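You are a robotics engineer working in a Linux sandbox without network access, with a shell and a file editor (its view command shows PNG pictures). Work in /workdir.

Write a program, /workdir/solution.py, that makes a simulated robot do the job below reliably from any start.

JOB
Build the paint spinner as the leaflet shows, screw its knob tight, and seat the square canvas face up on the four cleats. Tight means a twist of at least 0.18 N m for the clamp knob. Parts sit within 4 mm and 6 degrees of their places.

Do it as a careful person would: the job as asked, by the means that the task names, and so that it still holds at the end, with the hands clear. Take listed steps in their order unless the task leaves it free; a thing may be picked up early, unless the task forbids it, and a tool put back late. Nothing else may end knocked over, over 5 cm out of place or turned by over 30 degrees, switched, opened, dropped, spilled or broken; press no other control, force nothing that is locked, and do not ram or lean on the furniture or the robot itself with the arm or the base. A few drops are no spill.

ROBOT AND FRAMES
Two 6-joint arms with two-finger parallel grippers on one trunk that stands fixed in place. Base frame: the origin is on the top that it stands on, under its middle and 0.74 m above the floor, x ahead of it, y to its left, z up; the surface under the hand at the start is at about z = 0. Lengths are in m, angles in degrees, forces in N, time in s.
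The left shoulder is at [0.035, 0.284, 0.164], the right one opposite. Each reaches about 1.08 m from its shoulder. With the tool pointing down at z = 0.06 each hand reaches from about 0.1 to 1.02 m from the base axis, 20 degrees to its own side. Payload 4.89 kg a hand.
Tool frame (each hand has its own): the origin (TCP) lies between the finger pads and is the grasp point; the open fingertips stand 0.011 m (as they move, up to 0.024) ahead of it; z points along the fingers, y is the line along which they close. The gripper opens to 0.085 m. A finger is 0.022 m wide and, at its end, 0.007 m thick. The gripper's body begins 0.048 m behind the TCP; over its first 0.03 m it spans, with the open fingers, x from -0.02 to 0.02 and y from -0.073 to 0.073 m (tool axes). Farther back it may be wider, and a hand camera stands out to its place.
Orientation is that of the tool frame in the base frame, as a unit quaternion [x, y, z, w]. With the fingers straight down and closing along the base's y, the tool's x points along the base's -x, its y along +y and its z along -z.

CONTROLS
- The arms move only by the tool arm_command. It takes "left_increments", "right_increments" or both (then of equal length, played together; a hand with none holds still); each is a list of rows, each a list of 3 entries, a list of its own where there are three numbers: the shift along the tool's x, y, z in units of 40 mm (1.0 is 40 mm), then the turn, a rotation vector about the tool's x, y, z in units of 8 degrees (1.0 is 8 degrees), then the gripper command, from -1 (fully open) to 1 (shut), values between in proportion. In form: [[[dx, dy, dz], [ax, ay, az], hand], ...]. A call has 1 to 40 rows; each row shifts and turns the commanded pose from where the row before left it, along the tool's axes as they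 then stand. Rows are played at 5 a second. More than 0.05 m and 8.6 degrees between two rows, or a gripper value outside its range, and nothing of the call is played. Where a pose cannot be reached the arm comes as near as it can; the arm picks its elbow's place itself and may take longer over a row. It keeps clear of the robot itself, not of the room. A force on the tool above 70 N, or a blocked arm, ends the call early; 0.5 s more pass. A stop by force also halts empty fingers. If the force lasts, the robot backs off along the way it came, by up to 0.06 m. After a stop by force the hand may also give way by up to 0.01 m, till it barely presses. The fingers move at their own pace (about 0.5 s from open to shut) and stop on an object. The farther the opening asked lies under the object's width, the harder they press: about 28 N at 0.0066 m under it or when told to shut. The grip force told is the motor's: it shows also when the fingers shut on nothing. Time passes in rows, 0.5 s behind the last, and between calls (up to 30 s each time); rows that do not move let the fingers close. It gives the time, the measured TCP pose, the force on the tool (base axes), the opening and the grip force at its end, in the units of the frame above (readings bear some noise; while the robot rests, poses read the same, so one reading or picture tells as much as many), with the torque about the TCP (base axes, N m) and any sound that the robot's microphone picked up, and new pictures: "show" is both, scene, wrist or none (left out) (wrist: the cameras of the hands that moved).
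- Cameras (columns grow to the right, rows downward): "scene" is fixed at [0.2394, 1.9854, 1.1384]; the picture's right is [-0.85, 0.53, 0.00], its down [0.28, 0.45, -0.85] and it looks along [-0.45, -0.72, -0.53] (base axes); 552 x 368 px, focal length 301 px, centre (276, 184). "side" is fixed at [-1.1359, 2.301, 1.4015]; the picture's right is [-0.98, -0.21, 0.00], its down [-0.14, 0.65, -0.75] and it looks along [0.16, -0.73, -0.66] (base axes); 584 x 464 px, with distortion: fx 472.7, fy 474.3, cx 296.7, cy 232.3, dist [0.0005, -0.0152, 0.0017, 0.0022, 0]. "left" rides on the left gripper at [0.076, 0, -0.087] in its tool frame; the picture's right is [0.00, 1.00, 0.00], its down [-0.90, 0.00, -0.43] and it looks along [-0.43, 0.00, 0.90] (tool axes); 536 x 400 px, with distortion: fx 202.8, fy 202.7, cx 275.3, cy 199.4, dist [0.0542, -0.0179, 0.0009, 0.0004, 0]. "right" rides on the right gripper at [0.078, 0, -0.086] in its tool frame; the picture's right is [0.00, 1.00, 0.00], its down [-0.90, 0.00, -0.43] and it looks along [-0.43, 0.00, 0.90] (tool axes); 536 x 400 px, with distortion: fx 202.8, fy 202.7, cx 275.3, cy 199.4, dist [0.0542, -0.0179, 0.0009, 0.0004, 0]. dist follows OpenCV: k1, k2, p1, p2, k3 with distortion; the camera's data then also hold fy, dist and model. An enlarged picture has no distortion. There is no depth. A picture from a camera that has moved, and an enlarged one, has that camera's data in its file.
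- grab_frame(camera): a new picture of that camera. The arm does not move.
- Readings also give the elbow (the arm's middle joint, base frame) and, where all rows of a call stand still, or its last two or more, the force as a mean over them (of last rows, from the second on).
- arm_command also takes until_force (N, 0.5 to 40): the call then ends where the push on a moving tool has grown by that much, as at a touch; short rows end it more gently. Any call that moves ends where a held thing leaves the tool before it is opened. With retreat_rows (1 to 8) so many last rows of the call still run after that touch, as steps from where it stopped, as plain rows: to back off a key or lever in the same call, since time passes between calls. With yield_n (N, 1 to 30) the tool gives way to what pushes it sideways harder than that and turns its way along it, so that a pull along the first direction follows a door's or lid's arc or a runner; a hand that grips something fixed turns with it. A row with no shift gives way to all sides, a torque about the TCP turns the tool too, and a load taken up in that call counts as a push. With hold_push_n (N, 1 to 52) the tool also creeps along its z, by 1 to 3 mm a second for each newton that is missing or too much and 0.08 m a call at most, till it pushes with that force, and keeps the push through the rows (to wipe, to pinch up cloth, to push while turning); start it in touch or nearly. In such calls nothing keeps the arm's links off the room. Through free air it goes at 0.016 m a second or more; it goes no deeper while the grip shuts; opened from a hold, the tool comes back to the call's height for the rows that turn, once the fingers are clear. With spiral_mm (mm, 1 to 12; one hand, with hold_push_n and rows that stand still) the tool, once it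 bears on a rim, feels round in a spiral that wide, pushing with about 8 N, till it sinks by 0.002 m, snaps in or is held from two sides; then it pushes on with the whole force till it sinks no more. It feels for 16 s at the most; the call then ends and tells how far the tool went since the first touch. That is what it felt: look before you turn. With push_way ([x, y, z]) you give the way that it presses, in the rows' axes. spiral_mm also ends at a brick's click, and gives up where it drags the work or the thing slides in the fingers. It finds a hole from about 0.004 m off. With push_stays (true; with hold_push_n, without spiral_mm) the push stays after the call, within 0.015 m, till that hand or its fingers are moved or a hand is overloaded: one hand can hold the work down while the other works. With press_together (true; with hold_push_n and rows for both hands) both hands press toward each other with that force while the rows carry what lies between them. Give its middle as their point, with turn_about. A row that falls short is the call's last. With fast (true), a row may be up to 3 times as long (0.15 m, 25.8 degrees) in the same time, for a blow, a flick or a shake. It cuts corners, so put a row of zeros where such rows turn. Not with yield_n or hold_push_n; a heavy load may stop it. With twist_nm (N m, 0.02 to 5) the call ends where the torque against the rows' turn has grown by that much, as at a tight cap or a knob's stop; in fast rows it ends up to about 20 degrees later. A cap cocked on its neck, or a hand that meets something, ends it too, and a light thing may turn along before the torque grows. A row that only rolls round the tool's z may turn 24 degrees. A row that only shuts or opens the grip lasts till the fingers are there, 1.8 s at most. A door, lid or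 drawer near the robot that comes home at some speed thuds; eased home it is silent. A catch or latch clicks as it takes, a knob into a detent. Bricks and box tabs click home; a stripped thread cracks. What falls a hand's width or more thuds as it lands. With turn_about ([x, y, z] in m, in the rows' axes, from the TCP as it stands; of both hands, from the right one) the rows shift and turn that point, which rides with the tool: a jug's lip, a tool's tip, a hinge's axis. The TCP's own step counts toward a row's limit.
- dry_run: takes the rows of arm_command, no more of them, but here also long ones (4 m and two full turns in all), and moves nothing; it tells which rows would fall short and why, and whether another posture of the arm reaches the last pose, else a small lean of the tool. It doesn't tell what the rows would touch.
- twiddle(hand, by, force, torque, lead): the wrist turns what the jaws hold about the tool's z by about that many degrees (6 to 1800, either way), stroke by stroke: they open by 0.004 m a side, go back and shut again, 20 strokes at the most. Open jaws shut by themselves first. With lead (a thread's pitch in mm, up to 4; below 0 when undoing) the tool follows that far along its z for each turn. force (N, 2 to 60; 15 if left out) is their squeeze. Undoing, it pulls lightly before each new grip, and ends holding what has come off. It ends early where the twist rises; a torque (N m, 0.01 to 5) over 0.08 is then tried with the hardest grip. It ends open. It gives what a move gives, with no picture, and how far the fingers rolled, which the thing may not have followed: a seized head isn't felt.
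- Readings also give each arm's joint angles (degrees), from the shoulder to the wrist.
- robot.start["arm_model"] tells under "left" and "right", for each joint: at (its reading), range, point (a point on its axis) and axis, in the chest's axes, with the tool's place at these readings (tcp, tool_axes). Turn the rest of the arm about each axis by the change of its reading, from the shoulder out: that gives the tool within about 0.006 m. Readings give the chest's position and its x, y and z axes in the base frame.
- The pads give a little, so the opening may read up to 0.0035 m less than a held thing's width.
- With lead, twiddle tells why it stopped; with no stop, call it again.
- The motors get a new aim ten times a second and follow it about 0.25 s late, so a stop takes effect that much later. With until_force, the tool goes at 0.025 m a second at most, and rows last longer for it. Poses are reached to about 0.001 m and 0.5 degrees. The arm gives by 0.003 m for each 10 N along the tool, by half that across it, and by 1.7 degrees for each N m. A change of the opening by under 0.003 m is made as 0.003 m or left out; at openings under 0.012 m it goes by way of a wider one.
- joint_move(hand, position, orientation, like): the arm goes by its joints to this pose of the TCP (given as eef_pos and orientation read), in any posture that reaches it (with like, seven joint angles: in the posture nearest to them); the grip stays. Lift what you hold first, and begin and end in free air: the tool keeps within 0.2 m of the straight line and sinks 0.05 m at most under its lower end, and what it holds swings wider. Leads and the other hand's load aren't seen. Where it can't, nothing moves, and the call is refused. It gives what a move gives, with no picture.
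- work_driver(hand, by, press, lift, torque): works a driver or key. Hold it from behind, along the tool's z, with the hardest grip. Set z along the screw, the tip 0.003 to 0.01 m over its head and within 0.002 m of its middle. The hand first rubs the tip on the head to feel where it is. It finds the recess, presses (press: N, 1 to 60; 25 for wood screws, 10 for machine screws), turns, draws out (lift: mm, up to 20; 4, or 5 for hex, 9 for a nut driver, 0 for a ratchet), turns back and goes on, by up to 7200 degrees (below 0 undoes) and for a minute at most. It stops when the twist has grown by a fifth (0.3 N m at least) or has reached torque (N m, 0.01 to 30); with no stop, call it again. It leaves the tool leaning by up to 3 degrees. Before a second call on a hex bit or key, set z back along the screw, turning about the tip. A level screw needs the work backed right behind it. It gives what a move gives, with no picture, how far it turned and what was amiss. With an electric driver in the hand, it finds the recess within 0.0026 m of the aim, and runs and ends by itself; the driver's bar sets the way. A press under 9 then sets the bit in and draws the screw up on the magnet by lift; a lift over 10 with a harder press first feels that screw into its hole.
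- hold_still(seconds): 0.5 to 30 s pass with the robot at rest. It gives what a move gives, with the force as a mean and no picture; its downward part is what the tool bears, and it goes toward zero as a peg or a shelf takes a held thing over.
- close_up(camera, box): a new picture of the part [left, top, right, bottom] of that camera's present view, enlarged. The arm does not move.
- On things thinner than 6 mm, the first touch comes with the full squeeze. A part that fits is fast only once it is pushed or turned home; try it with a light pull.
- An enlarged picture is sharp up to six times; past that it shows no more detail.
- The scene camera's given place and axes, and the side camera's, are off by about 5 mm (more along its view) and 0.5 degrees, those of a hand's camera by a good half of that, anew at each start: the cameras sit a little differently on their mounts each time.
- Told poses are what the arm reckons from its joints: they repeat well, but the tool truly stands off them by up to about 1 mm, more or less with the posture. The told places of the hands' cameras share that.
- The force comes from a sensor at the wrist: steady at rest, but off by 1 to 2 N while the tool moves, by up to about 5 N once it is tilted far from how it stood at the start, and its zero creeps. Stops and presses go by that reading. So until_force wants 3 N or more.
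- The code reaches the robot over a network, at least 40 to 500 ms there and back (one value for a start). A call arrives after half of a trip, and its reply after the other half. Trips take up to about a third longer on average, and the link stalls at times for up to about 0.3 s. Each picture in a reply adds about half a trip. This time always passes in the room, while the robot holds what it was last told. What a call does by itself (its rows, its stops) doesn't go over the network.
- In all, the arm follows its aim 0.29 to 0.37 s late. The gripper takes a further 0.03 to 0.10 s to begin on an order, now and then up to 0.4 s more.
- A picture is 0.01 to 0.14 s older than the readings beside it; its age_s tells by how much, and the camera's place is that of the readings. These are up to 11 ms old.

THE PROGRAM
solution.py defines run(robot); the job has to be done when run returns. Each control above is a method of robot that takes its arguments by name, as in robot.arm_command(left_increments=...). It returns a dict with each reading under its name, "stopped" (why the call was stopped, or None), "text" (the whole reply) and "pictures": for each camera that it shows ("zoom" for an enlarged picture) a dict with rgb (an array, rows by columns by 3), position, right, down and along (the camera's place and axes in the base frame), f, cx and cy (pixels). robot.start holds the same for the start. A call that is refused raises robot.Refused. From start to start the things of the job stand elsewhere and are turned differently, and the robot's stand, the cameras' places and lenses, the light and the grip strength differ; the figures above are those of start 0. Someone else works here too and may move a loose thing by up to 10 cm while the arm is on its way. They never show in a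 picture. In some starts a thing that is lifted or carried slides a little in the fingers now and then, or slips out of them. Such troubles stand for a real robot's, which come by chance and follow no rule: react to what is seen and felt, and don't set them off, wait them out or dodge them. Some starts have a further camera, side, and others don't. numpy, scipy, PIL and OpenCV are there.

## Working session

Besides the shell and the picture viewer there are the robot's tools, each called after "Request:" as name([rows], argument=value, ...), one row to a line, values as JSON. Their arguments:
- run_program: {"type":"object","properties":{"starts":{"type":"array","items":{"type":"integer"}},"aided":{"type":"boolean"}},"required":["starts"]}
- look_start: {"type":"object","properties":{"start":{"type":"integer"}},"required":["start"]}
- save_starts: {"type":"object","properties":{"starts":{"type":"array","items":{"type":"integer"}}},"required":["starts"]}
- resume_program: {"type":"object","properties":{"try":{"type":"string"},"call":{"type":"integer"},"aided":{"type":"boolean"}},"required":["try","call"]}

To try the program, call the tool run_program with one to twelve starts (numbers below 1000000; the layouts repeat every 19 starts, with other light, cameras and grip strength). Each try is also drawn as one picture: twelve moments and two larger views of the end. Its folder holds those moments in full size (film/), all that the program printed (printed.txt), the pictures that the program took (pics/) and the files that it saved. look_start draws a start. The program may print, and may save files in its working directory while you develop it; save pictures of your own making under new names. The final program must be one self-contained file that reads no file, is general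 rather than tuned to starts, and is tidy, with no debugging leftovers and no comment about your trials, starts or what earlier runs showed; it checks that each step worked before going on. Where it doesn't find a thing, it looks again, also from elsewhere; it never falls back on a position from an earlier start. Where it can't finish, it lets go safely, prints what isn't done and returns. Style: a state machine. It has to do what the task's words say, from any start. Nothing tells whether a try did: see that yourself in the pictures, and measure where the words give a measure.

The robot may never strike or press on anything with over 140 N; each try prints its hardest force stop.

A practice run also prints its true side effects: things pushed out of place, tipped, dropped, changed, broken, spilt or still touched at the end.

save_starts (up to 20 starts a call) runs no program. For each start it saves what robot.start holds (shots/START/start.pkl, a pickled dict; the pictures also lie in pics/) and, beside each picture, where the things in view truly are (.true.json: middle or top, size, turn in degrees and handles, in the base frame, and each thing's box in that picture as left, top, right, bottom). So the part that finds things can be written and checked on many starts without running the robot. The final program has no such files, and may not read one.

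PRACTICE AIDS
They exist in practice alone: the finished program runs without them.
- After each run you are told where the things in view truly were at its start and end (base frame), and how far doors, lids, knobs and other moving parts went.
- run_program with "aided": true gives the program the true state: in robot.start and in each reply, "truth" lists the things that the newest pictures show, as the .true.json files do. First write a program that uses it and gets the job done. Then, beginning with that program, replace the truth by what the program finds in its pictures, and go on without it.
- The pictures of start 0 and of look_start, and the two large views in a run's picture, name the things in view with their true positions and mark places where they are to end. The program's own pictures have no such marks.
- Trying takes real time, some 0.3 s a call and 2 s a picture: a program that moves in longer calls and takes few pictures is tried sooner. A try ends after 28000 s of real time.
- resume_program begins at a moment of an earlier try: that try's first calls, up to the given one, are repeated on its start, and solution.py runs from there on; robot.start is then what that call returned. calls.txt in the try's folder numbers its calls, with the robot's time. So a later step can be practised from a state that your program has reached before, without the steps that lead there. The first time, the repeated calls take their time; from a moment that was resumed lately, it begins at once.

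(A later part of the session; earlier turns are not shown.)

```bash
cd /workdir && cat src/a_head.py src/b_arm.py
```

```text
"""Builds the paint spinner of the leaflet, tightens its knob and seats the canvas on the cleats.

Poses are 4 x 4 matrices in the base frame, lengths are in metres, angles in degrees.  A part's own
frame has its origin in the middle of its underside and z pointing up, as it sits in the spinner.
"""
import collections
import contextlib
import enum
import functools
import itertools
from typing import NamedTuple

import cv2
import numpy as np
from scipy.optimize import least_squares
from scipy.spatial import ConvexHull
from scipy.spatial.distance import cdist
from scipy.spatial.transform import Rotation

MM = 0.001
UP = np.array([0.0, 0.0, 1.0])


class Trouble(Exception):
    """A step did not work out."""


class Dropped(Trouble):
    """The held part has left the fingers."""


# ---------------------------------------------------------------------------------------- geometry

def first(items):
    return items[0]


def unit(v):
    v = np.asarray(v, float)
    return v / np.maximum(np.linalg.norm(v, axis=-1, keepdims=True), 1e-12)


def norm(v):
    return float(np.linalg.norm(v))


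def pose(position=(0, 0, 0), rotation=np.eye(3)):
    result = np.eye(4)
    result[:3, :3], result[:3, 3] = rotation, position
    return result


def inverse(t):
    return pose(-t[:3, :3].T @ t[:3, 3], t[:3, :3].T)


def apply(t, points):
    return np.asarray(points, float) @ t[:3, :3].T + t[:3, 3]


def shifted(t, by):
    return pose(t[:3, 3] + by, t[:3, :3])


def turn(vector):
    """The rotation matrix of a rotation vector given in degrees."""
    return cv2.Rodrigues(np.radians(np.asarray(vector, float)))[0]


def turn_vector(rotation):
    return Rotation.from_matrix(rotation).as_rotvec(degrees=True)


def heading(azimuth):
    return np.array([np.cos(np.radians(azimuth)), np.sin(np.radians(azimuth)), 0.0])


def azimuth_of(v):
    return float(np.degrees(np.arctan2(v[1], v[0])))


def angle_between(a, b):
    return float(np.degrees(np.arccos(np.clip(unit(a) @ unit(b), -1, 1))))


def swing(a, b):
    """The shortest rotation that takes direction a to direction b."""
    axis = np.cross(a, b)
    return turn(unit(axis if norm(axis) > 1e-9 else (1, 0, 0)) * angle_between(a, b))


def is_near(a, b, distance, angle):
    change = inverse(a) @ b
    return norm(change[:3, 3]) < distance and norm(turn_vector(change[:3, :3])) < angle


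def wrap(angle, period=360.0):
    return (angle + period / 2) % period - period / 2


def upright(position, yaw=0.0):
    return pose(position, turn((0, 0, yaw)))


def tilt_of(t):
    return angle_between(t[:3, 2], UP)


def yaw_of(t):
    return azimuth_of(t[:3, 0])


def tool_down(yaw=0.0, pitch=0.0):
    """Fingers down, the camera looking toward `yaw`; `pitch` swings the fingertips that way too."""
    return turn((0, 0, yaw)) @ turn((0, -pitch, 0)) @ np.diag([-1.0, 1.0, -1.0])


# -------------------------------------------------------------------------------------------- arms

FULL_OPENING = 0.085
JOINTS = (0, 1, 3, 4, 5, 6)         # of the seven that are told, the third does not move


def fingertip_reach(opening):
    """How far the fingertips stand ahead of the TCP; they swing forward as they close."""
    return float(np.interp(opening, (0, 0.015, 0.03, 0.045, 0.06, 0.072, 0.085),
                           (0.024, 0.0243, 0.0237, 0.022, 0.0192, 0.016, 0.0112)))


class Kinematics:
    """Closed-form model of one six-joint arm, with its lengths taken from the robot's arm model."""

    def __init__(self, model, chest):
        points, axes = np.array(model["point"]) + chest, np.array(model["axis"])
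        across = axes[1]
        self.side = -np.sign(axes[0][2])
        self.base = points[0]
        self.upper = norm(np.cross(points[3] - points[1], across))
        self.fore = norm(np.cross(points[4] - points[3], across))
        self.offset = abs((points[5] - points[0]) @ across)
        self.wrist = abs((points[6] - points[5]) @ axes[5])
        self.hand = abs((np.array(model["tcp"]) + chest - points[5]) @ axes[6])
        self.limits = np.array(model["range"])[list(JOINTS)]

    def _plane(self, first_joint):
        ahead = heading(-self.side * first_joint)
        return ahead, self.side * np.array([ahead[1], -ahead[0], 0.0])

    def _chain(self, q):
        ahead, inward = self._plane(q[0])
        lift, bend, pitch, roll = np.radians([q[1], q[1] + q[2], q[1] + q[2] - q[3], q[4]])
        elbow = self.base + self.upper * (np.cos(lift) * UP + np.sin(lift) * ahead)
        wrist = elbow + self.fore * (np.cos(bend) * UP + np.sin(bend) * ahead)
        link = np.cos(pitch) * ahead - np.sin(pitch) * UP
        along = np.cos(roll) * inward - np.sin(roll) * (np.cos(pitch) * UP + np.sin(pitch) * ahead)
        return inward, elbow, wrist, link, along

    def forward(self, q):
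        inward, _, wrist, link, along = self._chain(q)
        x = turn(-self.side * q[5] * along) @ -link
        position = wrist + self.offset * inward + self.wrist * link + self.hand * along
        return pose(position, np.column_stack([x, np.cross(along, x), along]))

    def solve(self, tool, branch=1, margin=4.0):
        """Joint angles with the elbow up and the fifth joint of the sign `branch`, or None."""
        along = tool[:3, 2]
        centre = tool[:3, 3] - self.hand * along - self.base
        radius = norm(centre[:2])
        if radius < self.offset + 0.03:
            return None
        first = wrap(-self.side * azimuth_of(centre) - np.degrees(np.arcsin(self.offset / radius)))
        ahead, inward = self._plane(first)
        pitch = np.arctan2(-branch * along @ ahead, -branch * along[2])
        link = np.cos(pitch) * ahead - np.sin(pitch) * UP
        wrist = centre - self.wrist * link
        out, up = wrist @ ahead, wrist[2]
        cosine = (out ** 2 + up ** 2 - self.upper ** 2 - self.fore ** 2) / (2 * self.upper * self.fore)
        if abs(cosine) > 0.985:
            return None
        bend = np.arccos(cosine)
        lift = np.arctan2(out, up) - np.arctan2(self.fore * np.sin(bend), self.upper + self.fore * cosine)
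        roll = branch * np.arccos(np.clip(along @ inward, -1, 1))
        last = -self.side * np.arctan2(link @ tool[:3, 1], -link @ tool[:3, 0])
        q = np.r_[first, np.degrees([lift, bend, lift + bend - pitch, roll, last])]
        q[3] = self.limits[3, 0] + (q[3] - self.limits[3, 0]) % 360
        within = np.all(q > self.limits[:, 0] + margin) and np.all(q < self.limits[:, 1] - margin)
        return q if within else None

    def spheres(self, q):
        """The links as rows of (x, y, z, radius): those up to the elbow, and those beyond it."""
        inward, elbow, wrist, link, along = self._chain(q)
        second = wrist + self.offset * inward
        third = second + self.wrist * link

        def rods(*ends):
            return np.vstack([np.c_[np.linspace(a, b, n), np.full(n, r)] for a, b, n, r in ends])

        inner = rods((self.base * (1, 1, 0), self.base + 0.02 * UP, 5, 0.068),
                     (self.base, self.base + 0.16 * inward, 5, 0.064),
                     (self.base + 0.138 * inward, elbow + 0.138 * inward, 11, 0.054),
                     (elbow, elbow + 0.16 * inward, 4, 0.064))
        outer = rods((elbow, wrist, 11, 0.045), (wrist - 0.02 * inward, second, 5, 0.043),
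                     (second - 0.025 * link, third, 4, 0.043), (third - 0.025 * along, third + 0.14 * along, 6, 0.043))
        return inner, outer


class Arm:
    """One arm: its readings, the pose that it was last told, and its basic moves."""

    def __init__(self, rig, name):
        self.rig, self.name = rig, name
        start = rig.robot.start
        self.model = Kinematics(start["arm_model"][name], np.array(start["chest position"]))
        self.aim = self.tool
        self.opening = self.width
        self.load = None            # the part in the fingers
        self.grip = None            # its pose in the tool frame
        self.camera = Camera(self, start["pictures"][name])

    def _reading(self, key):
        return self.rig.readings[f"{self.name}_{key}"]

    @property
    def tool(self):
        return pose(self._reading("eef_pos"), Rotation.from_quat(self._reading("orientation")).as_matrix())

    @property
    def joints(self):
        return np.array(self._reading("joint angles"))[list(JOINTS)]

    @property
    def branch(self):
        return 1 if self.joints[4] >= 0 else -1

    @property
    def force(self):
        return np.array(self._reading("contact_force"))

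    @property
    def torque(self):
        return np.array(self._reading("ft_torque"))

    @property
    def width(self):
        return self._reading("width")

    @property
    def other(self):
        return next(arm for arm in self.rig.arms if arm is not self)

    def _rows(self, poses):
        jaws = float(np.clip(1 - 2 * self.opening / FULL_OPENING, -1, 1))
        steps = [inverse(a) @ b for a, b in zip([self.aim] + poses, poses)]
        return [[(s[:3, 3] / 0.04).tolist(), (turn_vector(s[:3, :3]) / 8).tolist(), jaws] for s in steps]

    def _divide(self, waypoints, step):
        poses, last = [], self.aim
        for goal in waypoints:
            shift, spin = goal[:3, 3] - last[:3, 3], turn_vector(last[:3, :3].T @ goal[:3, :3])
            count = max(1, int(np.ceil(max(norm(shift) / step, norm(spin) / 8) - 1e-6)))
            poses += [pose(last[:3, 3] + shift * k, last[:3, :3] @ turn(spin * k))
                      for k in np.arange(1, count + 1) / count]
            last = goal
        return poses

    def move(self, *waypoints, step=0.03, **options):
        """Goes straight from waypoint to waypoint; tells whether something stopped the tool."""
        poses = self._divide(waypoints, step)
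        for first in range(0, len(poses), 40):
            chunk = poses[first:first + 40]
            reply = self.rig.call("arm_command", **{f"{self.name}_increments": self._rows(chunk)}, **options)
            short = "out of reach" in reply["text"]
            self.aim = self.tool if reply["stopped"] or short or "yield_n" in options else chunk[-1]
            self.check_load()
            if short:
                raise Trouble(f"the {self.name} arm cannot reach its pose")
            if reply["stopped"]:
                return True
        return False

    def glide(self, *waypoints, step=0.03):
        """A move through free air, which nothing should stop."""
        if self.move(*waypoints, step=step):
            raise Trouble(f"the {self.name} arm was stopped on its way")
        self._rein_in(0.001, 0.5)

    def _rein_in(self, slack, angle_slack):
        """Keeps the reckoned aim within the given slack of where the tool is read to be."""
        shift = self.tool[:3, 3] - self.aim[:3, 3]
        spin = turn_vector(self.tool[:3, :3] @ self.aim[:3, :3].T)
        shift, spin = shift * (np.abs(shift) > slack), spin * (np.abs(spin) > angle_slack)
        shift, spin = shift - 0.3 * slack * np.sign(shift), spin - 0.3 * angle_slack * np.sign(spin)
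        self.aim = pose(self.aim[:3, 3] + shift, turn(spin) @ self.aim[:3, :3])
        return bool(shift.any() or spin.any())

    def settle(self, goal, step=0.015):
        """Goes to a pose in free air as exactly as the arm's steps allow."""
        for _ in range(3):
            if self.move(goal, goal, goal, step=step):
                raise Trouble(f"the {self.name} arm was stopped on its way")
            if not self._rein_in(0.00065, 0.4):
                break

    def swing_to(self, tool, joints):
        """Goes by the joints, as it must where the wrist passes through its straight posture."""
        reply = self.rig.call("joint_move", hand=self.name, position=tool[:3, 3].tolist(),
                              orientation=Rotation.from_matrix(tool[:3, :3]).as_quat().tolist(),
                              like=np.insert(joints, 2, 0.0).tolist())
        self.aim = self.tool
        self.check_load()
        if reply["stopped"]:
            raise Trouble(f"the {self.name} arm was stopped on its way")

    def jaws(self, opening):
        self.opening = opening
        self.move(self.aim)

    def feel(self, goal):
        """Takes one small step and gives the force that bears on the tool once it rests."""
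        self.move(*[goal] * 5)
        return np.array(self.rig.readings.get(f"{self.name}_mean force", self.force))

    @contextlib.contextmanager
    def as_if_holding(self, part, grip):
        self.load, self.grip = part, grip
        try:
            yield
        finally:
            self.load = None

    def check_load(self):
        if self.load is not None and self.width < 0.004:
            raise Dropped(f"the {self.load.name} slipped out of the fingers")


class Rig:
    """The robot with its newest readings."""

    def __init__(self, robot):
        self.robot = robot
        self.readings = robot.start
        self.left, self.right = self.arms = [Arm(self, "left"), Arm(self, "right")]

    def call(self, control, **arguments):
        try:
            reply = getattr(self.robot, control)(**arguments)
        except self.robot.Refused as refusal:
            raise Trouble(f"{control} was refused: {refusal}") from None
        if "left_eef_pos" in reply:
            self.readings = reply
            for arm in self.arms:
                if arm.load:
                    arm.load.pose = arm.tool @ arm.grip
        return reply
```

```bash
cd /workdir && cat src/e_fit.py src/f_scene.py
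```

```text
# ---------------------------------------------------------------------------- fitting shapes to views

def sample(image, pixels):
    grid = np.ascontiguousarray(pixels, np.float32)
    return cv2.remap(image, grid, None, cv2.INTER_LINEAR, borderMode=cv2.BORDER_CONSTANT)


def showing(view, shape, place, screens=()):
    """The edge points of a shape that show in a view, their pixels, and the edges' normals there."""
    points, tangents = shape.outline(apply(inverse(place), view.eye))
    points, tangents = apply(place, points), tangents @ place[:3, :3].T
    pixels = view.project(points)
    keep = view.inside(pixels)
    for screen in (view.fingers, *screens):
        keep[keep] = ~screen.hides(points[keep], view.eye)
    along = unit(view.project(points[keep] + 1e-4 * tangents[keep]) - pixels[keep])
    return points[keep], pixels[keep], along[:, ::-1] * (1, -1)


def nearest_edges(view, pixels, normals, reach):
    """How far along each normal the likeliest edge lies, in pixels, and how sure it is (0 to 1)."""
    blur = max(1.0, reach / 5)
    offsets = np.linspace(-reach - 1, reach + 1, 2 * int(reach / blur * 1.3 + 2) + 1)
    across, down = (sample(slope, pixels[:, None] + offsets[:, None] * normals[:, None]) for slope in view.slopes(blur))
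    nx, ny = normals[:, :1, None], normals[:, 1:, None]
    step, skew = np.linalg.norm(across * nx + down * ny, axis=2), np.linalg.norm(down * nx - across * ny, axis=2)
    before, here, after = step[:, :-2], step[:, 1:-1], step[:, 2:]
    strength = np.maximum(here - 1.5 * skew[:, 1:-1] - 0.6, 0) * (here > before) * (here >= after)
    sureness = strength / (strength + 1.5)
    best = np.arange(len(pixels)), np.argmax(sureness * np.exp(-(offsets[1:-1] / reach) ** 2), axis=1)
    between = (after - before)[best] / np.maximum(2 * (2 * here - before - after)[best], 1e-6)
    return offsets[1:-1][best[1]] + np.clip(between, -0.5, 0.5) * (offsets[1] - offsets[0]), sureness[best]


def edge_planes(view, shape, place, screens, reach):
    """Edge points, the planes through the eye in which they are seen to lie, and the sureness."""
    points, pixels, normals = showing(view, shape, place, screens)
    if len(points) < 4:
        return np.empty((0, 3)), np.empty((0, 4)), np.empty(0)
    offsets, sureness = nearest_edges(view, pixels, normals, max(2.5, reach / view.pixel_size(points.mean(0))))
    level = ((pixels - view.centre) * normals).sum(1) + offsets
    planes = unit(np.c_[normals, -level / view.focal]) @ view.pose[:3, :3].T
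    return points, np.c_[planes, -planes @ view.eye], sureness


class Fit:
    """Where a shape fits the edges in some views, and the `share` of its edges that lie on theirs.

    `leeway` tells how far it may plausibly be from the guess: three shifts and three turns, along
    and about the columns of `axes`.
    """

    def __init__(self, views, shape, guess, leeway, screens=(), reach=1.5 * MM, axes=np.eye(3)):
        self.pose = guess
        pivot = apply(guess, shape.middle)
        scale = np.kron(np.eye(2), axes) * np.r_[leeway[:3], np.radians(leeway[3:])]
        finest = max(0.45 * MM, 2 * min(view.pixel_size(pivot) for view in views))
        change = np.zeros(6)
        for span in (*np.geomspace(max(reach, finest), finest, 4 + int(reach / (1.5 * MM))), finest):
            found = [edge_planes(view, shape, self.pose, screens, span) for view in views]
            points, planes, sureness = (np.concatenate(column) for column in zip(*found))
            points = apply(inverse(self.pose), points)
            for _ in range(4):
                placed = apply(self.pose, points)
                misses = (placed * planes[:, :3]).sum(1) + planes[:, 3]
                weights = sureness / (1 + (3 * misses / span) ** 2) * 400 / finest ** 2 / max(len(points), 100)
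                slopes = np.c_[planes[:, :3], np.cross(placed - apply(self.pose, shape.middle), planes[:, :3])] @ scale
                change -= np.linalg.solve(slopes.T * weights @ slopes + np.eye(6), slopes.T @ (weights * misses) + change)
                shift, spin = np.split(scale @ change, 2)
                self.pose = pose(pivot + shift, turn(np.degrees(spin))) @ shifted(guess, -pivot)
        self.count = len(points)
        self.share = float(np.sum(np.minimum(3 * sureness, 1) * np.exp(-(misses / finest) ** 2)) / max(len(points), 30))


def search(view, shape, guesses, reach, screens=(), keep=1, level=True):
    """Shifts each guess by up to `reach` to where its edges run like the picture's; gives the best."""
    middle = apply(guesses[0], shape.middle)
    cell = max(1.0, max(0.6 * MM, reach / 25) / view.pixel_size(middle))
    steps = int(np.ceil(reach / view.pixel_size(middle) / cell))
    runs = cv2.resize(edge_directions(*view.slopes(0.6 * cell)), None, None, 1 / cell, 1 / cell, cv2.INTER_AREA)
    runs = np.pad(runs.transpose(2, 0, 1), ((0, 0), (steps, steps + 2), (steps, steps + 2)))
    windows = np.lib.stride_tricks.sliding_window_view(runs, (2 * steps + 1,) * 2, axis=(1, 2))
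    results = []
    for guess in guesses:
        _, pixels, normals = showing(view, shape, guess, screens)
        column, row = ((pixels + 0.5) / cell).astype(int).T
        nx, ny = np.float32(normals.T)
        score = np.tensordot(np.array([nx ** 2 - ny ** 2, 2 * nx * ny]), windows[:, row, column]) / max(len(nx), 30)
        offset = (np.array(np.unravel_index(score.argmax(), score.shape))[::-1] - steps) * cell
        middle = apply(guess, shape.middle)
        if level:
            shift = view.on_level(view.project(middle) + offset, middle[2]) - middle
        else:
            shift = view.pose[:3, :2] @ offset * view.pixel_size(middle)
        results.append((score.max(), shifted(guess, shift)))
    return [place for _, place in sorted(results, key=lambda result: -result[0])[:keep]]


def silhouette(view, thing):
    mask = np.zeros(view.rgb.shape[:2], np.uint8)
    for solid in thing.shape.solids:
        pixels = np.clip(view.project(apply(thing.pose, solid.corners)), -5000, 5000)
        cv2.fillConvexPoly(mask, cv2.convexHull(np.int32(pixels.round())), 1)
    return mask


def merit(view, shape, fit, screens=()):
    """How well a fit is borne out (0 to 1): by its edges, its colour, and how much of it shows."""
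    area = silhouette(view, Thing(shape, fit.pose))
    for screen in (view.fingers, *screens):
        area[silhouette(view, screen) > 0] = 0
    coloured = (area & view.mask(shape.colour)).sum() / max(area.sum(), 1)
    shown = fit.count / max(len(shape.outline(apply(inverse(fit.pose), view.eye))[0]), 1)
    return fit.share * min(1.0, coloured / 0.55) * min(1.0, shown / 0.6)


# ------------------------------------------------------------------------------------ finding things

RINGS, ARMS = (BEARING, WASHER, KNOB), (LOWER_ARM, UPPER_ARM)
LIKELY = 0.38                       # the least merit of a sighting
STRAY_CANVAS = (                    # its orientation and the height of its middle: flat, and else on an edge
    [(turn((0, 0, yaw)), height) for yaw in range(0, 90, 6) for height in (0.025, 0.11)],
    [(turn((0, 0, yaw)) @ turn((tilt, 0, 0)), 0.015 + 0.07 * np.sin(np.radians(tilt)))
     for yaw in range(0, 360, 10) for tilt in (25, 45, 68, 90)])


def level_grid(xs, ys, cell, z):
    x, y = np.meshgrid(np.arange(*xs, cell), np.arange(*ys, cell))
    return np.dstack([x, y, np.full_like(x, z)])


def ring_hints(view):
    """Places where a disc of about the size of the bearing, washer and knob has a hole."""
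    cell, height = 1.25 * MM, 0.018
    rows, columns = view.rgb.shape[:2]
    seen = view.on_level([(0, 0), (columns, 0), (0, rows), (columns, rows)], height)
    low, high = np.maximum(seen.min(0), view.eye - 0.4), np.minimum(seen.max(0), view.eye + 0.4)
    grid = level_grid((low[0], high[0]), (low[1], high[1]), cell, height)
    level = cv2.remap(view.rgb, np.float32(view.project(grid)), None, cv2.INTER_LINEAR, borderMode=cv2.BORDER_REPLICATE)
    runs = edge_directions(*contrast(level, 1.0))
    u, v = np.meshgrid(*[np.arange(-18, 19)] * 2)
    score = 1.0
    for radius, spread in ((16.3, 1.8), (5.5, 2.2)):
        band = np.exp(-((np.hypot(u, v) * cell / MM - radius) / spread) ** 2)
        kernel = band / band.sum() * np.exp(2j * np.arctan2(v, u))
        match = cv2.filter2D(runs[..., 0], -1, kernel.real) + cv2.filter2D(runs[..., 1], -1, kernel.imag)
        score = score * np.maximum(match, 0) ** (2 / 3 if radius > 10 else 1 / 3)
    peaks = (score == cv2.dilate(score, np.ones((21, 21)))) & (score > 0.2)
    return [(place, 0.0) for place in grid[peaks][np.argsort(-score[peaks])[:6]]]


def blob_hints(view, shape, mask):
    """Places and headings of the patches of a mask that are big enough to be this shape."""
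    count, labels, stats, _ = cv2.connectedComponentsWithStats(cv2.morphologyEx(mask, cv2.MORPH_OPEN, np.ones((3, 3))))
    hints = []
    for label in np.flatnonzero(stats[1:, cv2.CC_STAT_AREA] > 60) + 1:
        places = view.on_level(np.argwhere(labels == label)[:, ::-1], 0.03 if shape.height > 0.03 else 0.018)
        area = len(places) * view.pixel_size(places.mean(0)) ** 2
        if 0.2 < area / min(4 * shape.radius * shape.height, 2.5 * shape.radius ** 2):
            middle, sides, angle = cv2.minAreaRect(np.float32(places[:, :2]))
            hints.append((np.r_[middle, places[0, 2]], angle + 90 * (sides[0] < sides[1])))
    return hints


def bright_strips(view):
    """A mask of what is white, narrow, and brighter than what lies beside it."""
    blue = cv2.GaussianBlur(np.float32(view.rgb[..., 2]), (0, 0), 1)
    size = int(0.045 / view.pixel_size(view.on_level(view.centre, 0)))
    strips = (blue > 1.17 * cv2.morphologyEx(blue, cv2.MORPH_OPEN, np.ones((size, size)))) & (view.hsv[..., 2] > 0.6)
    return strips * view.mask("white")


def ways_to_lie(shape, yaw, uneven):
    """Lists of the orientations in which a part can rest, the likeliest list first."""
    def around(tilt, spins=(0,), step=10):
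        return [turn((0, 0, a)) @ turn((0, tilt, 0)) @ turn((0, 0, b)) for a in range(0, 360, step) for b in spins]

    def along(*rolls):
        return [turn((0, 0, yaw + d)) @ turn((roll, 0, 0)) for roll in rolls for d in np.arange(-3, 3.1, 0.75)]

    standing = [turn((0, 0, a)) for a in np.arange(0, shape.symmetry or 1, 7.5)]
    if shape is CLEAT:
        return [standing + around(80)] + [around(62) + around(98)] * uneven
    if shape is HUB:
        return [standing, around(60, (0, 30, 60)), around(90, (0, 30, 60)) + around(140, (0, 45))]
    if shape in ARMS:
        return [along(0), along(-90, 90)]
    if shape is CANVAS:
        return [along(90)]
    return [standing] + [around(16, step=45) + around(27, step=30)] * (uneven and shape is not FOOT)


def right_way_round(views, place, screens):
    """The pose of the canvas, turned over unless its frame shows at the back and not at the face."""
    def frame_shows(side):
        slants = {view: angle_between(view.eye - side[:3, 3], -side[:3, 2]) for view in views
                  if view.inside(view.project(side[:3, 3]))}
        facing = [view for view in sorted(slants, key=slants.get)[:2] if slants[view] < 82]
        return Fit(facing, FRAME, side, (0.001, 0.001, 0.001, 0, 0, 0), screens).share if facing else 0.3

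    return max(place, place @ pose(2 * CANVAS.middle, turn((0, 180, 0))), key=frame_shows)


class Scene:
    """What is known of the things on the table."""

    def __init__(self):
        self.board, self.leaflets, self.room = (Thing(shape) for shape in (BOARD, LEAFLETS, ROOM))
        self.mast = Thing(MAST, np.eye(4))
        self.parts = [Thing(shape) for shape in (FOOT, BEARING, HUB, LOWER_ARM, UPPER_ARM, WASHER, KNOB,
                                                 CLEAT, CLEAT, CLEAT, CLEAT, CANVAS)]
        self.foot, self.bearing, self.hub, self.lower, self.upper, self.washer, self.knob = self.parts[:7]
        self.cleats, self.canvas = self.parts[7:11], self.parts[11]
        self.spinner = None         # under the middle of the foot, with x along the lower arm
        self.lost = False           # whether the spinner has to be looked for anew
        self.parks = {}             # for each arm, the postures in which it can wait
        self.seats = {self.foot: np.eye(4)}     # the parts that are built in, with their poses in the spinner

    @property
    def top(self):
        """The middle of the spinner at the height of its cleats."""
        return self.spinner[:3, 3] + 0.1 * UP

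    @property
    def covered(self):
        """Whether the canvas is over the spinner."""
        return self.canvas.pose is not None and norm((self.canvas.pose - self.spinner)[:2, 3]) < 0.035

    def find_board(self, views):
        grid = level_grid((0.0, 0.8), (-0.8, 0.8), 2.5 * MM, BOARD_SIZE[2])
        wood = np.uint8(sum(sample(view.mask("wood"), view.project(grid)) for view in views) > 0)
        wood = cv2.morphologyEx(cv2.morphologyEx(wood, cv2.MORPH_CLOSE, np.ones((3, 3))), cv2.MORPH_OPEN, np.ones((9, 9)))
        best = (0, None)
        for yaw in np.arange(-20, 20.1, 1.0):
            outline = apply(upright((0, 0, 0), yaw), BOARD.solids[0].corners)[:, :2] / (2.5 * MM) + 200
            kernel = cv2.fillConvexPoly(np.zeros((401, 401), np.float32), cv2.convexHull(np.int32(outline.round())), 1)
            cover = cv2.filter2D(np.float32(wood), -1, kernel / kernel.sum(), borderType=cv2.BORDER_CONSTANT)
            if cover.max() > best[0]:
                best = cover.max(), upright(grid[cover > cover.max() - 0.002].mean(0) * (1, 1, 0), yaw)
        if best[0] < 0.6:
            raise Trouble("the board was not found")
        fit = Fit(views, BOARD, best[1], (0.02, 0.02, 0, 0, 0, 3), reach=12 * MM)
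        self.board.pose = self.leaflets.pose = fit.pose
        self.room.pose = upright(fit.pose[:3, 3])

    def off_board(self, points):
        """How far each point lies outside the board's outline; it is negative inside."""
        return (np.abs(apply(inverse(self.board.pose), points)[..., :2]) - BOARD_SIZE[:2] / 2).max(-1)

    def off_foot(self, points):
        """How far each point lies outside the foot's rim; it is negative inside."""
        middle = (np.inf, 0) if self.foot.pose is None else self.foot.pose[:2, 3]
        return np.linalg.norm(points[..., :2] - middle, axis=-1) - 0.0675

    def resting(self, shape, rotation, middle):
        """The pose of a part with its middle over this point, let down onto the table, the board or the foot."""
        place = pose(middle - rotation @ shape.middle, rotation)
        corners = apply(place, shape.corners)
        ground = BOARD_SIZE[2] * (self.off_board(corners) < 0)
        if shape is not FOOT:
            ground += np.interp(self.off_foot(corners), (-0.0375, 0), (0.019, 0.007), right=0)
        if shape is WASHER and norm((apply(self.board.pose, WASHER_STAND) - middle)[:2]) < 0.012:
            ground = WASHER_STAND[2]
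        return shifted(place, UP * (ground - corners[:, 2]).max())

    def open_to_view(self, view, point, screens):
        """Whether the point lies over the table, well within the view, and behind nothing."""
        return (view.inside(view.project(point), 12) and self.room.distance([point - 0.06 * UP])[0] < 0
                and not any(screen.hides([point], view.eye, -2 * MM)[0] for screen in screens)
                and not self.leaflets.hides([view.on_level(view.project(point), 0.0)], view.eye)[0])

    def examine(self, view, shape, place, yaw, reach, screens=()):
        """How well the shape, resting near this place, explains the view, and its pose there."""
        best, doubt = (0.0, None), 0.55 if shape in ARMS else 0.92
        uneven = bool(abs(self.off_board(place)) < 0.022 or self.off_foot(place) < 0.02)
        for rank, rotations in enumerate(ways_to_lie(shape, yaw, uneven)):
            if best[0] > (0.9 if shape in RINGS else 0.62):
                break
            guesses = []
            for rotation in rotations:
                height = apply(self.resting(shape, rotation, place), shape.middle)[2]
                guesses.append(self.resting(shape, rotation, view.on_level(view.project(place), height)))
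            for guess in search(view, shape, guesses, reach, screens, keep=3):
                loose = 1.0 if tilt_of(guess) > 1 and shape is not CANVAS else 0.1
                fit = Fit([view], shape, guess, (0.003, 0.003, 0.002 * loose, 4 * loose, 4 * loose, 6), screens)
                best = max(best, (doubt ** rank * merit(view, shape, fit, screens), fit.pose), key=first)
        return best

    def sightings(self, view, shape):
        """The merits and poses of whatever looks like this shape in a wide view."""
        if shape in RINGS:
            hints = view.rings
        else:
            hints = blob_hints(view, shape, bright_strips(view) if shape is LOWER_ARM else view.mask(shape.colour))
        screens = [part for part in self.known() if part is self.canvas or part in self.seats]
        reach = 0.006 if shape in RINGS else 0.6 * shape.radius
        found = [self.examine(view, shape, place, yaw, reach, screens) for place, yaw in hints
                 if self.open_to_view(view, place, screens)]
        return [sighting for sighting in found if sighting[0] > LIKELY]

    def find_canvas(self, views):
        """Looks for the canvas in its rack, and failing that wherever it may have fallen."""
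        guess = self.board.pose @ RACK
        best = (LIKELY, None)
        for view in views:
            if view.inside(view.project(apply(guess, CANVAS.middle))):
                fit = Fit([view], CANVAS, search(view, CANVAS, [guess], 0.04)[0], (0.003, 0.003, 0.001, 1, 2, 2))
                best = max(best, (merit(view, CANVAS, fit), fit.pose), key=first)
        self.canvas.pose = self.find_stray_canvas(views) if best[1] is None else best[1]

    def find_stray_canvas(self, views):
        """The pose of the canvas lying, leaning or standing anywhere on the table, or None."""
        screens, best = self.known(self.canvas), (0.45, None)
        for ways in STRAY_CANVAS:
            found = []
            for view, column, row in itertools.product(views, (0.15, 0.38, 0.62, 0.85), (0.2, 0.5, 0.8)):
                pixel = np.array([column, row]) * view.rgb.shape[1::-1]
                guesses = [pose(view.on_level(pixel, height) - way @ CANVAS.middle, way) for way, height in ways]
                for guess in search(view, CANVAS, guesses, 0.07, screens, keep=2):
                    fit = Fit([view], CANVAS, guess, (0.01, 0.01, 0.02, 8, 8, 5), screens, reach=9 * MM)
                    if self.open_to_view(view, apply(fit.pose, CANVAS.middle), ()):
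                        found.append((merit(view, CANVAS, fit, screens), fit.pose))
            for _, place in sorted(found, key=first)[-8:]:
                seeing = [view for view in views if view.inside(view.project(apply(place, CANVAS.corners))).any()]
                fit = Fit(seeing, CANVAS, place, (0.01, 0.01, 0.02, 8, 8, 5), screens, reach=6 * MM)
                best = max(best, (fit.share, fit.pose), key=first)
            if best[0] > 0.65:
                break
        return None if best[1] is None else right_way_round(views, best[1], screens)

    def find(self, views, wanted):
        """Gives the wanted parts the poses at which the views show them best, or None."""
        for part in wanted:
            part.pose = None
        if self.canvas in wanted:
            self.find_canvas(views)
        ranked = []
        for shape in {part.shape for part in wanted} - {CANVAS}:
            found = [(value, Thing(shape, place)) for view in views for value, place in self.sightings(view, shape)]
            for value, thing in found:
                agreeing = [v for v, other in found if other is not thing and norm(other.middle - thing.middle) < 0.012]
                ranked.append((value + 0.5 * max(agreeing + [0.7 * value]), thing))
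        for value, thing in sorted(ranked, key=lambda pair: -pair[0]):
            taken = any(part.distance([thing.middle])[0] < 0.004 for part in self.known() + [Thing(BUSHES, self.board.pose)])
            waiting = [part for part in wanted if part.shape is thing.shape and part.pose is None]
            if waiting and not taken and (thing.shape not in RINGS or value > 0.9):
                waiting[0].pose = thing.pose

    def take_stock(self, views, held):
        """Looks for the spinner, if it is lost, and for all loose parts; tells whether all were found."""
        if self.lost:
            for part in self.seats:
                part.pose = None
            self.find(views, [self.foot])
            self.lost = self.foot.pose is None
            if not self.lost:
                self.spinner = upright(self.foot.pose[:3, 3], yaw_of(self.spinner))
            self.place_spinner(self.spinner)
        self.find(views, [part for part in self.parts if part not in self.seats and part not in held])
        return len(self.known()) == len(self.parts) and not self.lost

    def spare_places(self, part, attitude):
        """Poses in which the part, in this attitude, can be laid down in the freest place on the board."""
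        spots = apply(self.board.pose, level_grid((-0.09, 0.06), (-0.3, 0.31), 0.02, 0.03).reshape(-1, 3))
        pegs = [apply(self.board.pose, solid.corners) for solid in BOARD.solids[1:]]
        others = np.vstack(pegs + [apply(thing.pose, thing.shape.skin) for thing in self.known(part)])[:, :2]
        room = np.minimum(cdist(spots[:, :2], others).min(1), 0.12)
        spot = spots[np.argmax(room - 0.1 * np.hypot(spots[:, 0] - 0.33, spots[:, 1]))]
        places = [self.resting(part.shape, turn((0, 0, yaw)) @ attitude, spot) for yaw in range(0, 360, 20)]
        return [place for place in places if cdist(apply(place, part.shape.skin)[:, :2], others).min() > 0.01]

    def known(self, *but):
        return [part for part in self.parts if part.pose is not None and part not in but]

    def obstacles(self, *but):
        fixtures = (self.room, self.mast, self.board, self.leaflets)
        return [thing for thing in fixtures if thing.pose is not None] + self.known(*but)

    def freest_yaw(self):
        """How to turn the cross so that it hangs least over the parts that are still to be fetched."""
        def crowding(yaw, parts):
            ends = np.array([self.spinner[:3, 3] + r * heading(yaw) for r in (-0.12, -0.08, 0.08, 0.12)])
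            return sum(np.exp(-cdist(ends[:, :2], apply(part.pose, part.shape.skin)[:, :2]).min() / 0.025) for part in parts)

        earlier = (self.hub, self.lower, *self.seats)
        return min(range(0, 180, 5), key=lambda yaw: abs(wrap(yaw - 45, 90)) / 2000 + crowding(yaw, self.known(*earlier))
                   + crowding(yaw + 90, self.known(self.upper, *earlier)))

    def build_in(self, part, seat):
        self.seats[part], part.pose = seat, self.spinner @ seat

    def place_spinner(self, place):
        self.spinner = place
        for part, seat in self.seats.items():
            part.pose = place @ seat
```

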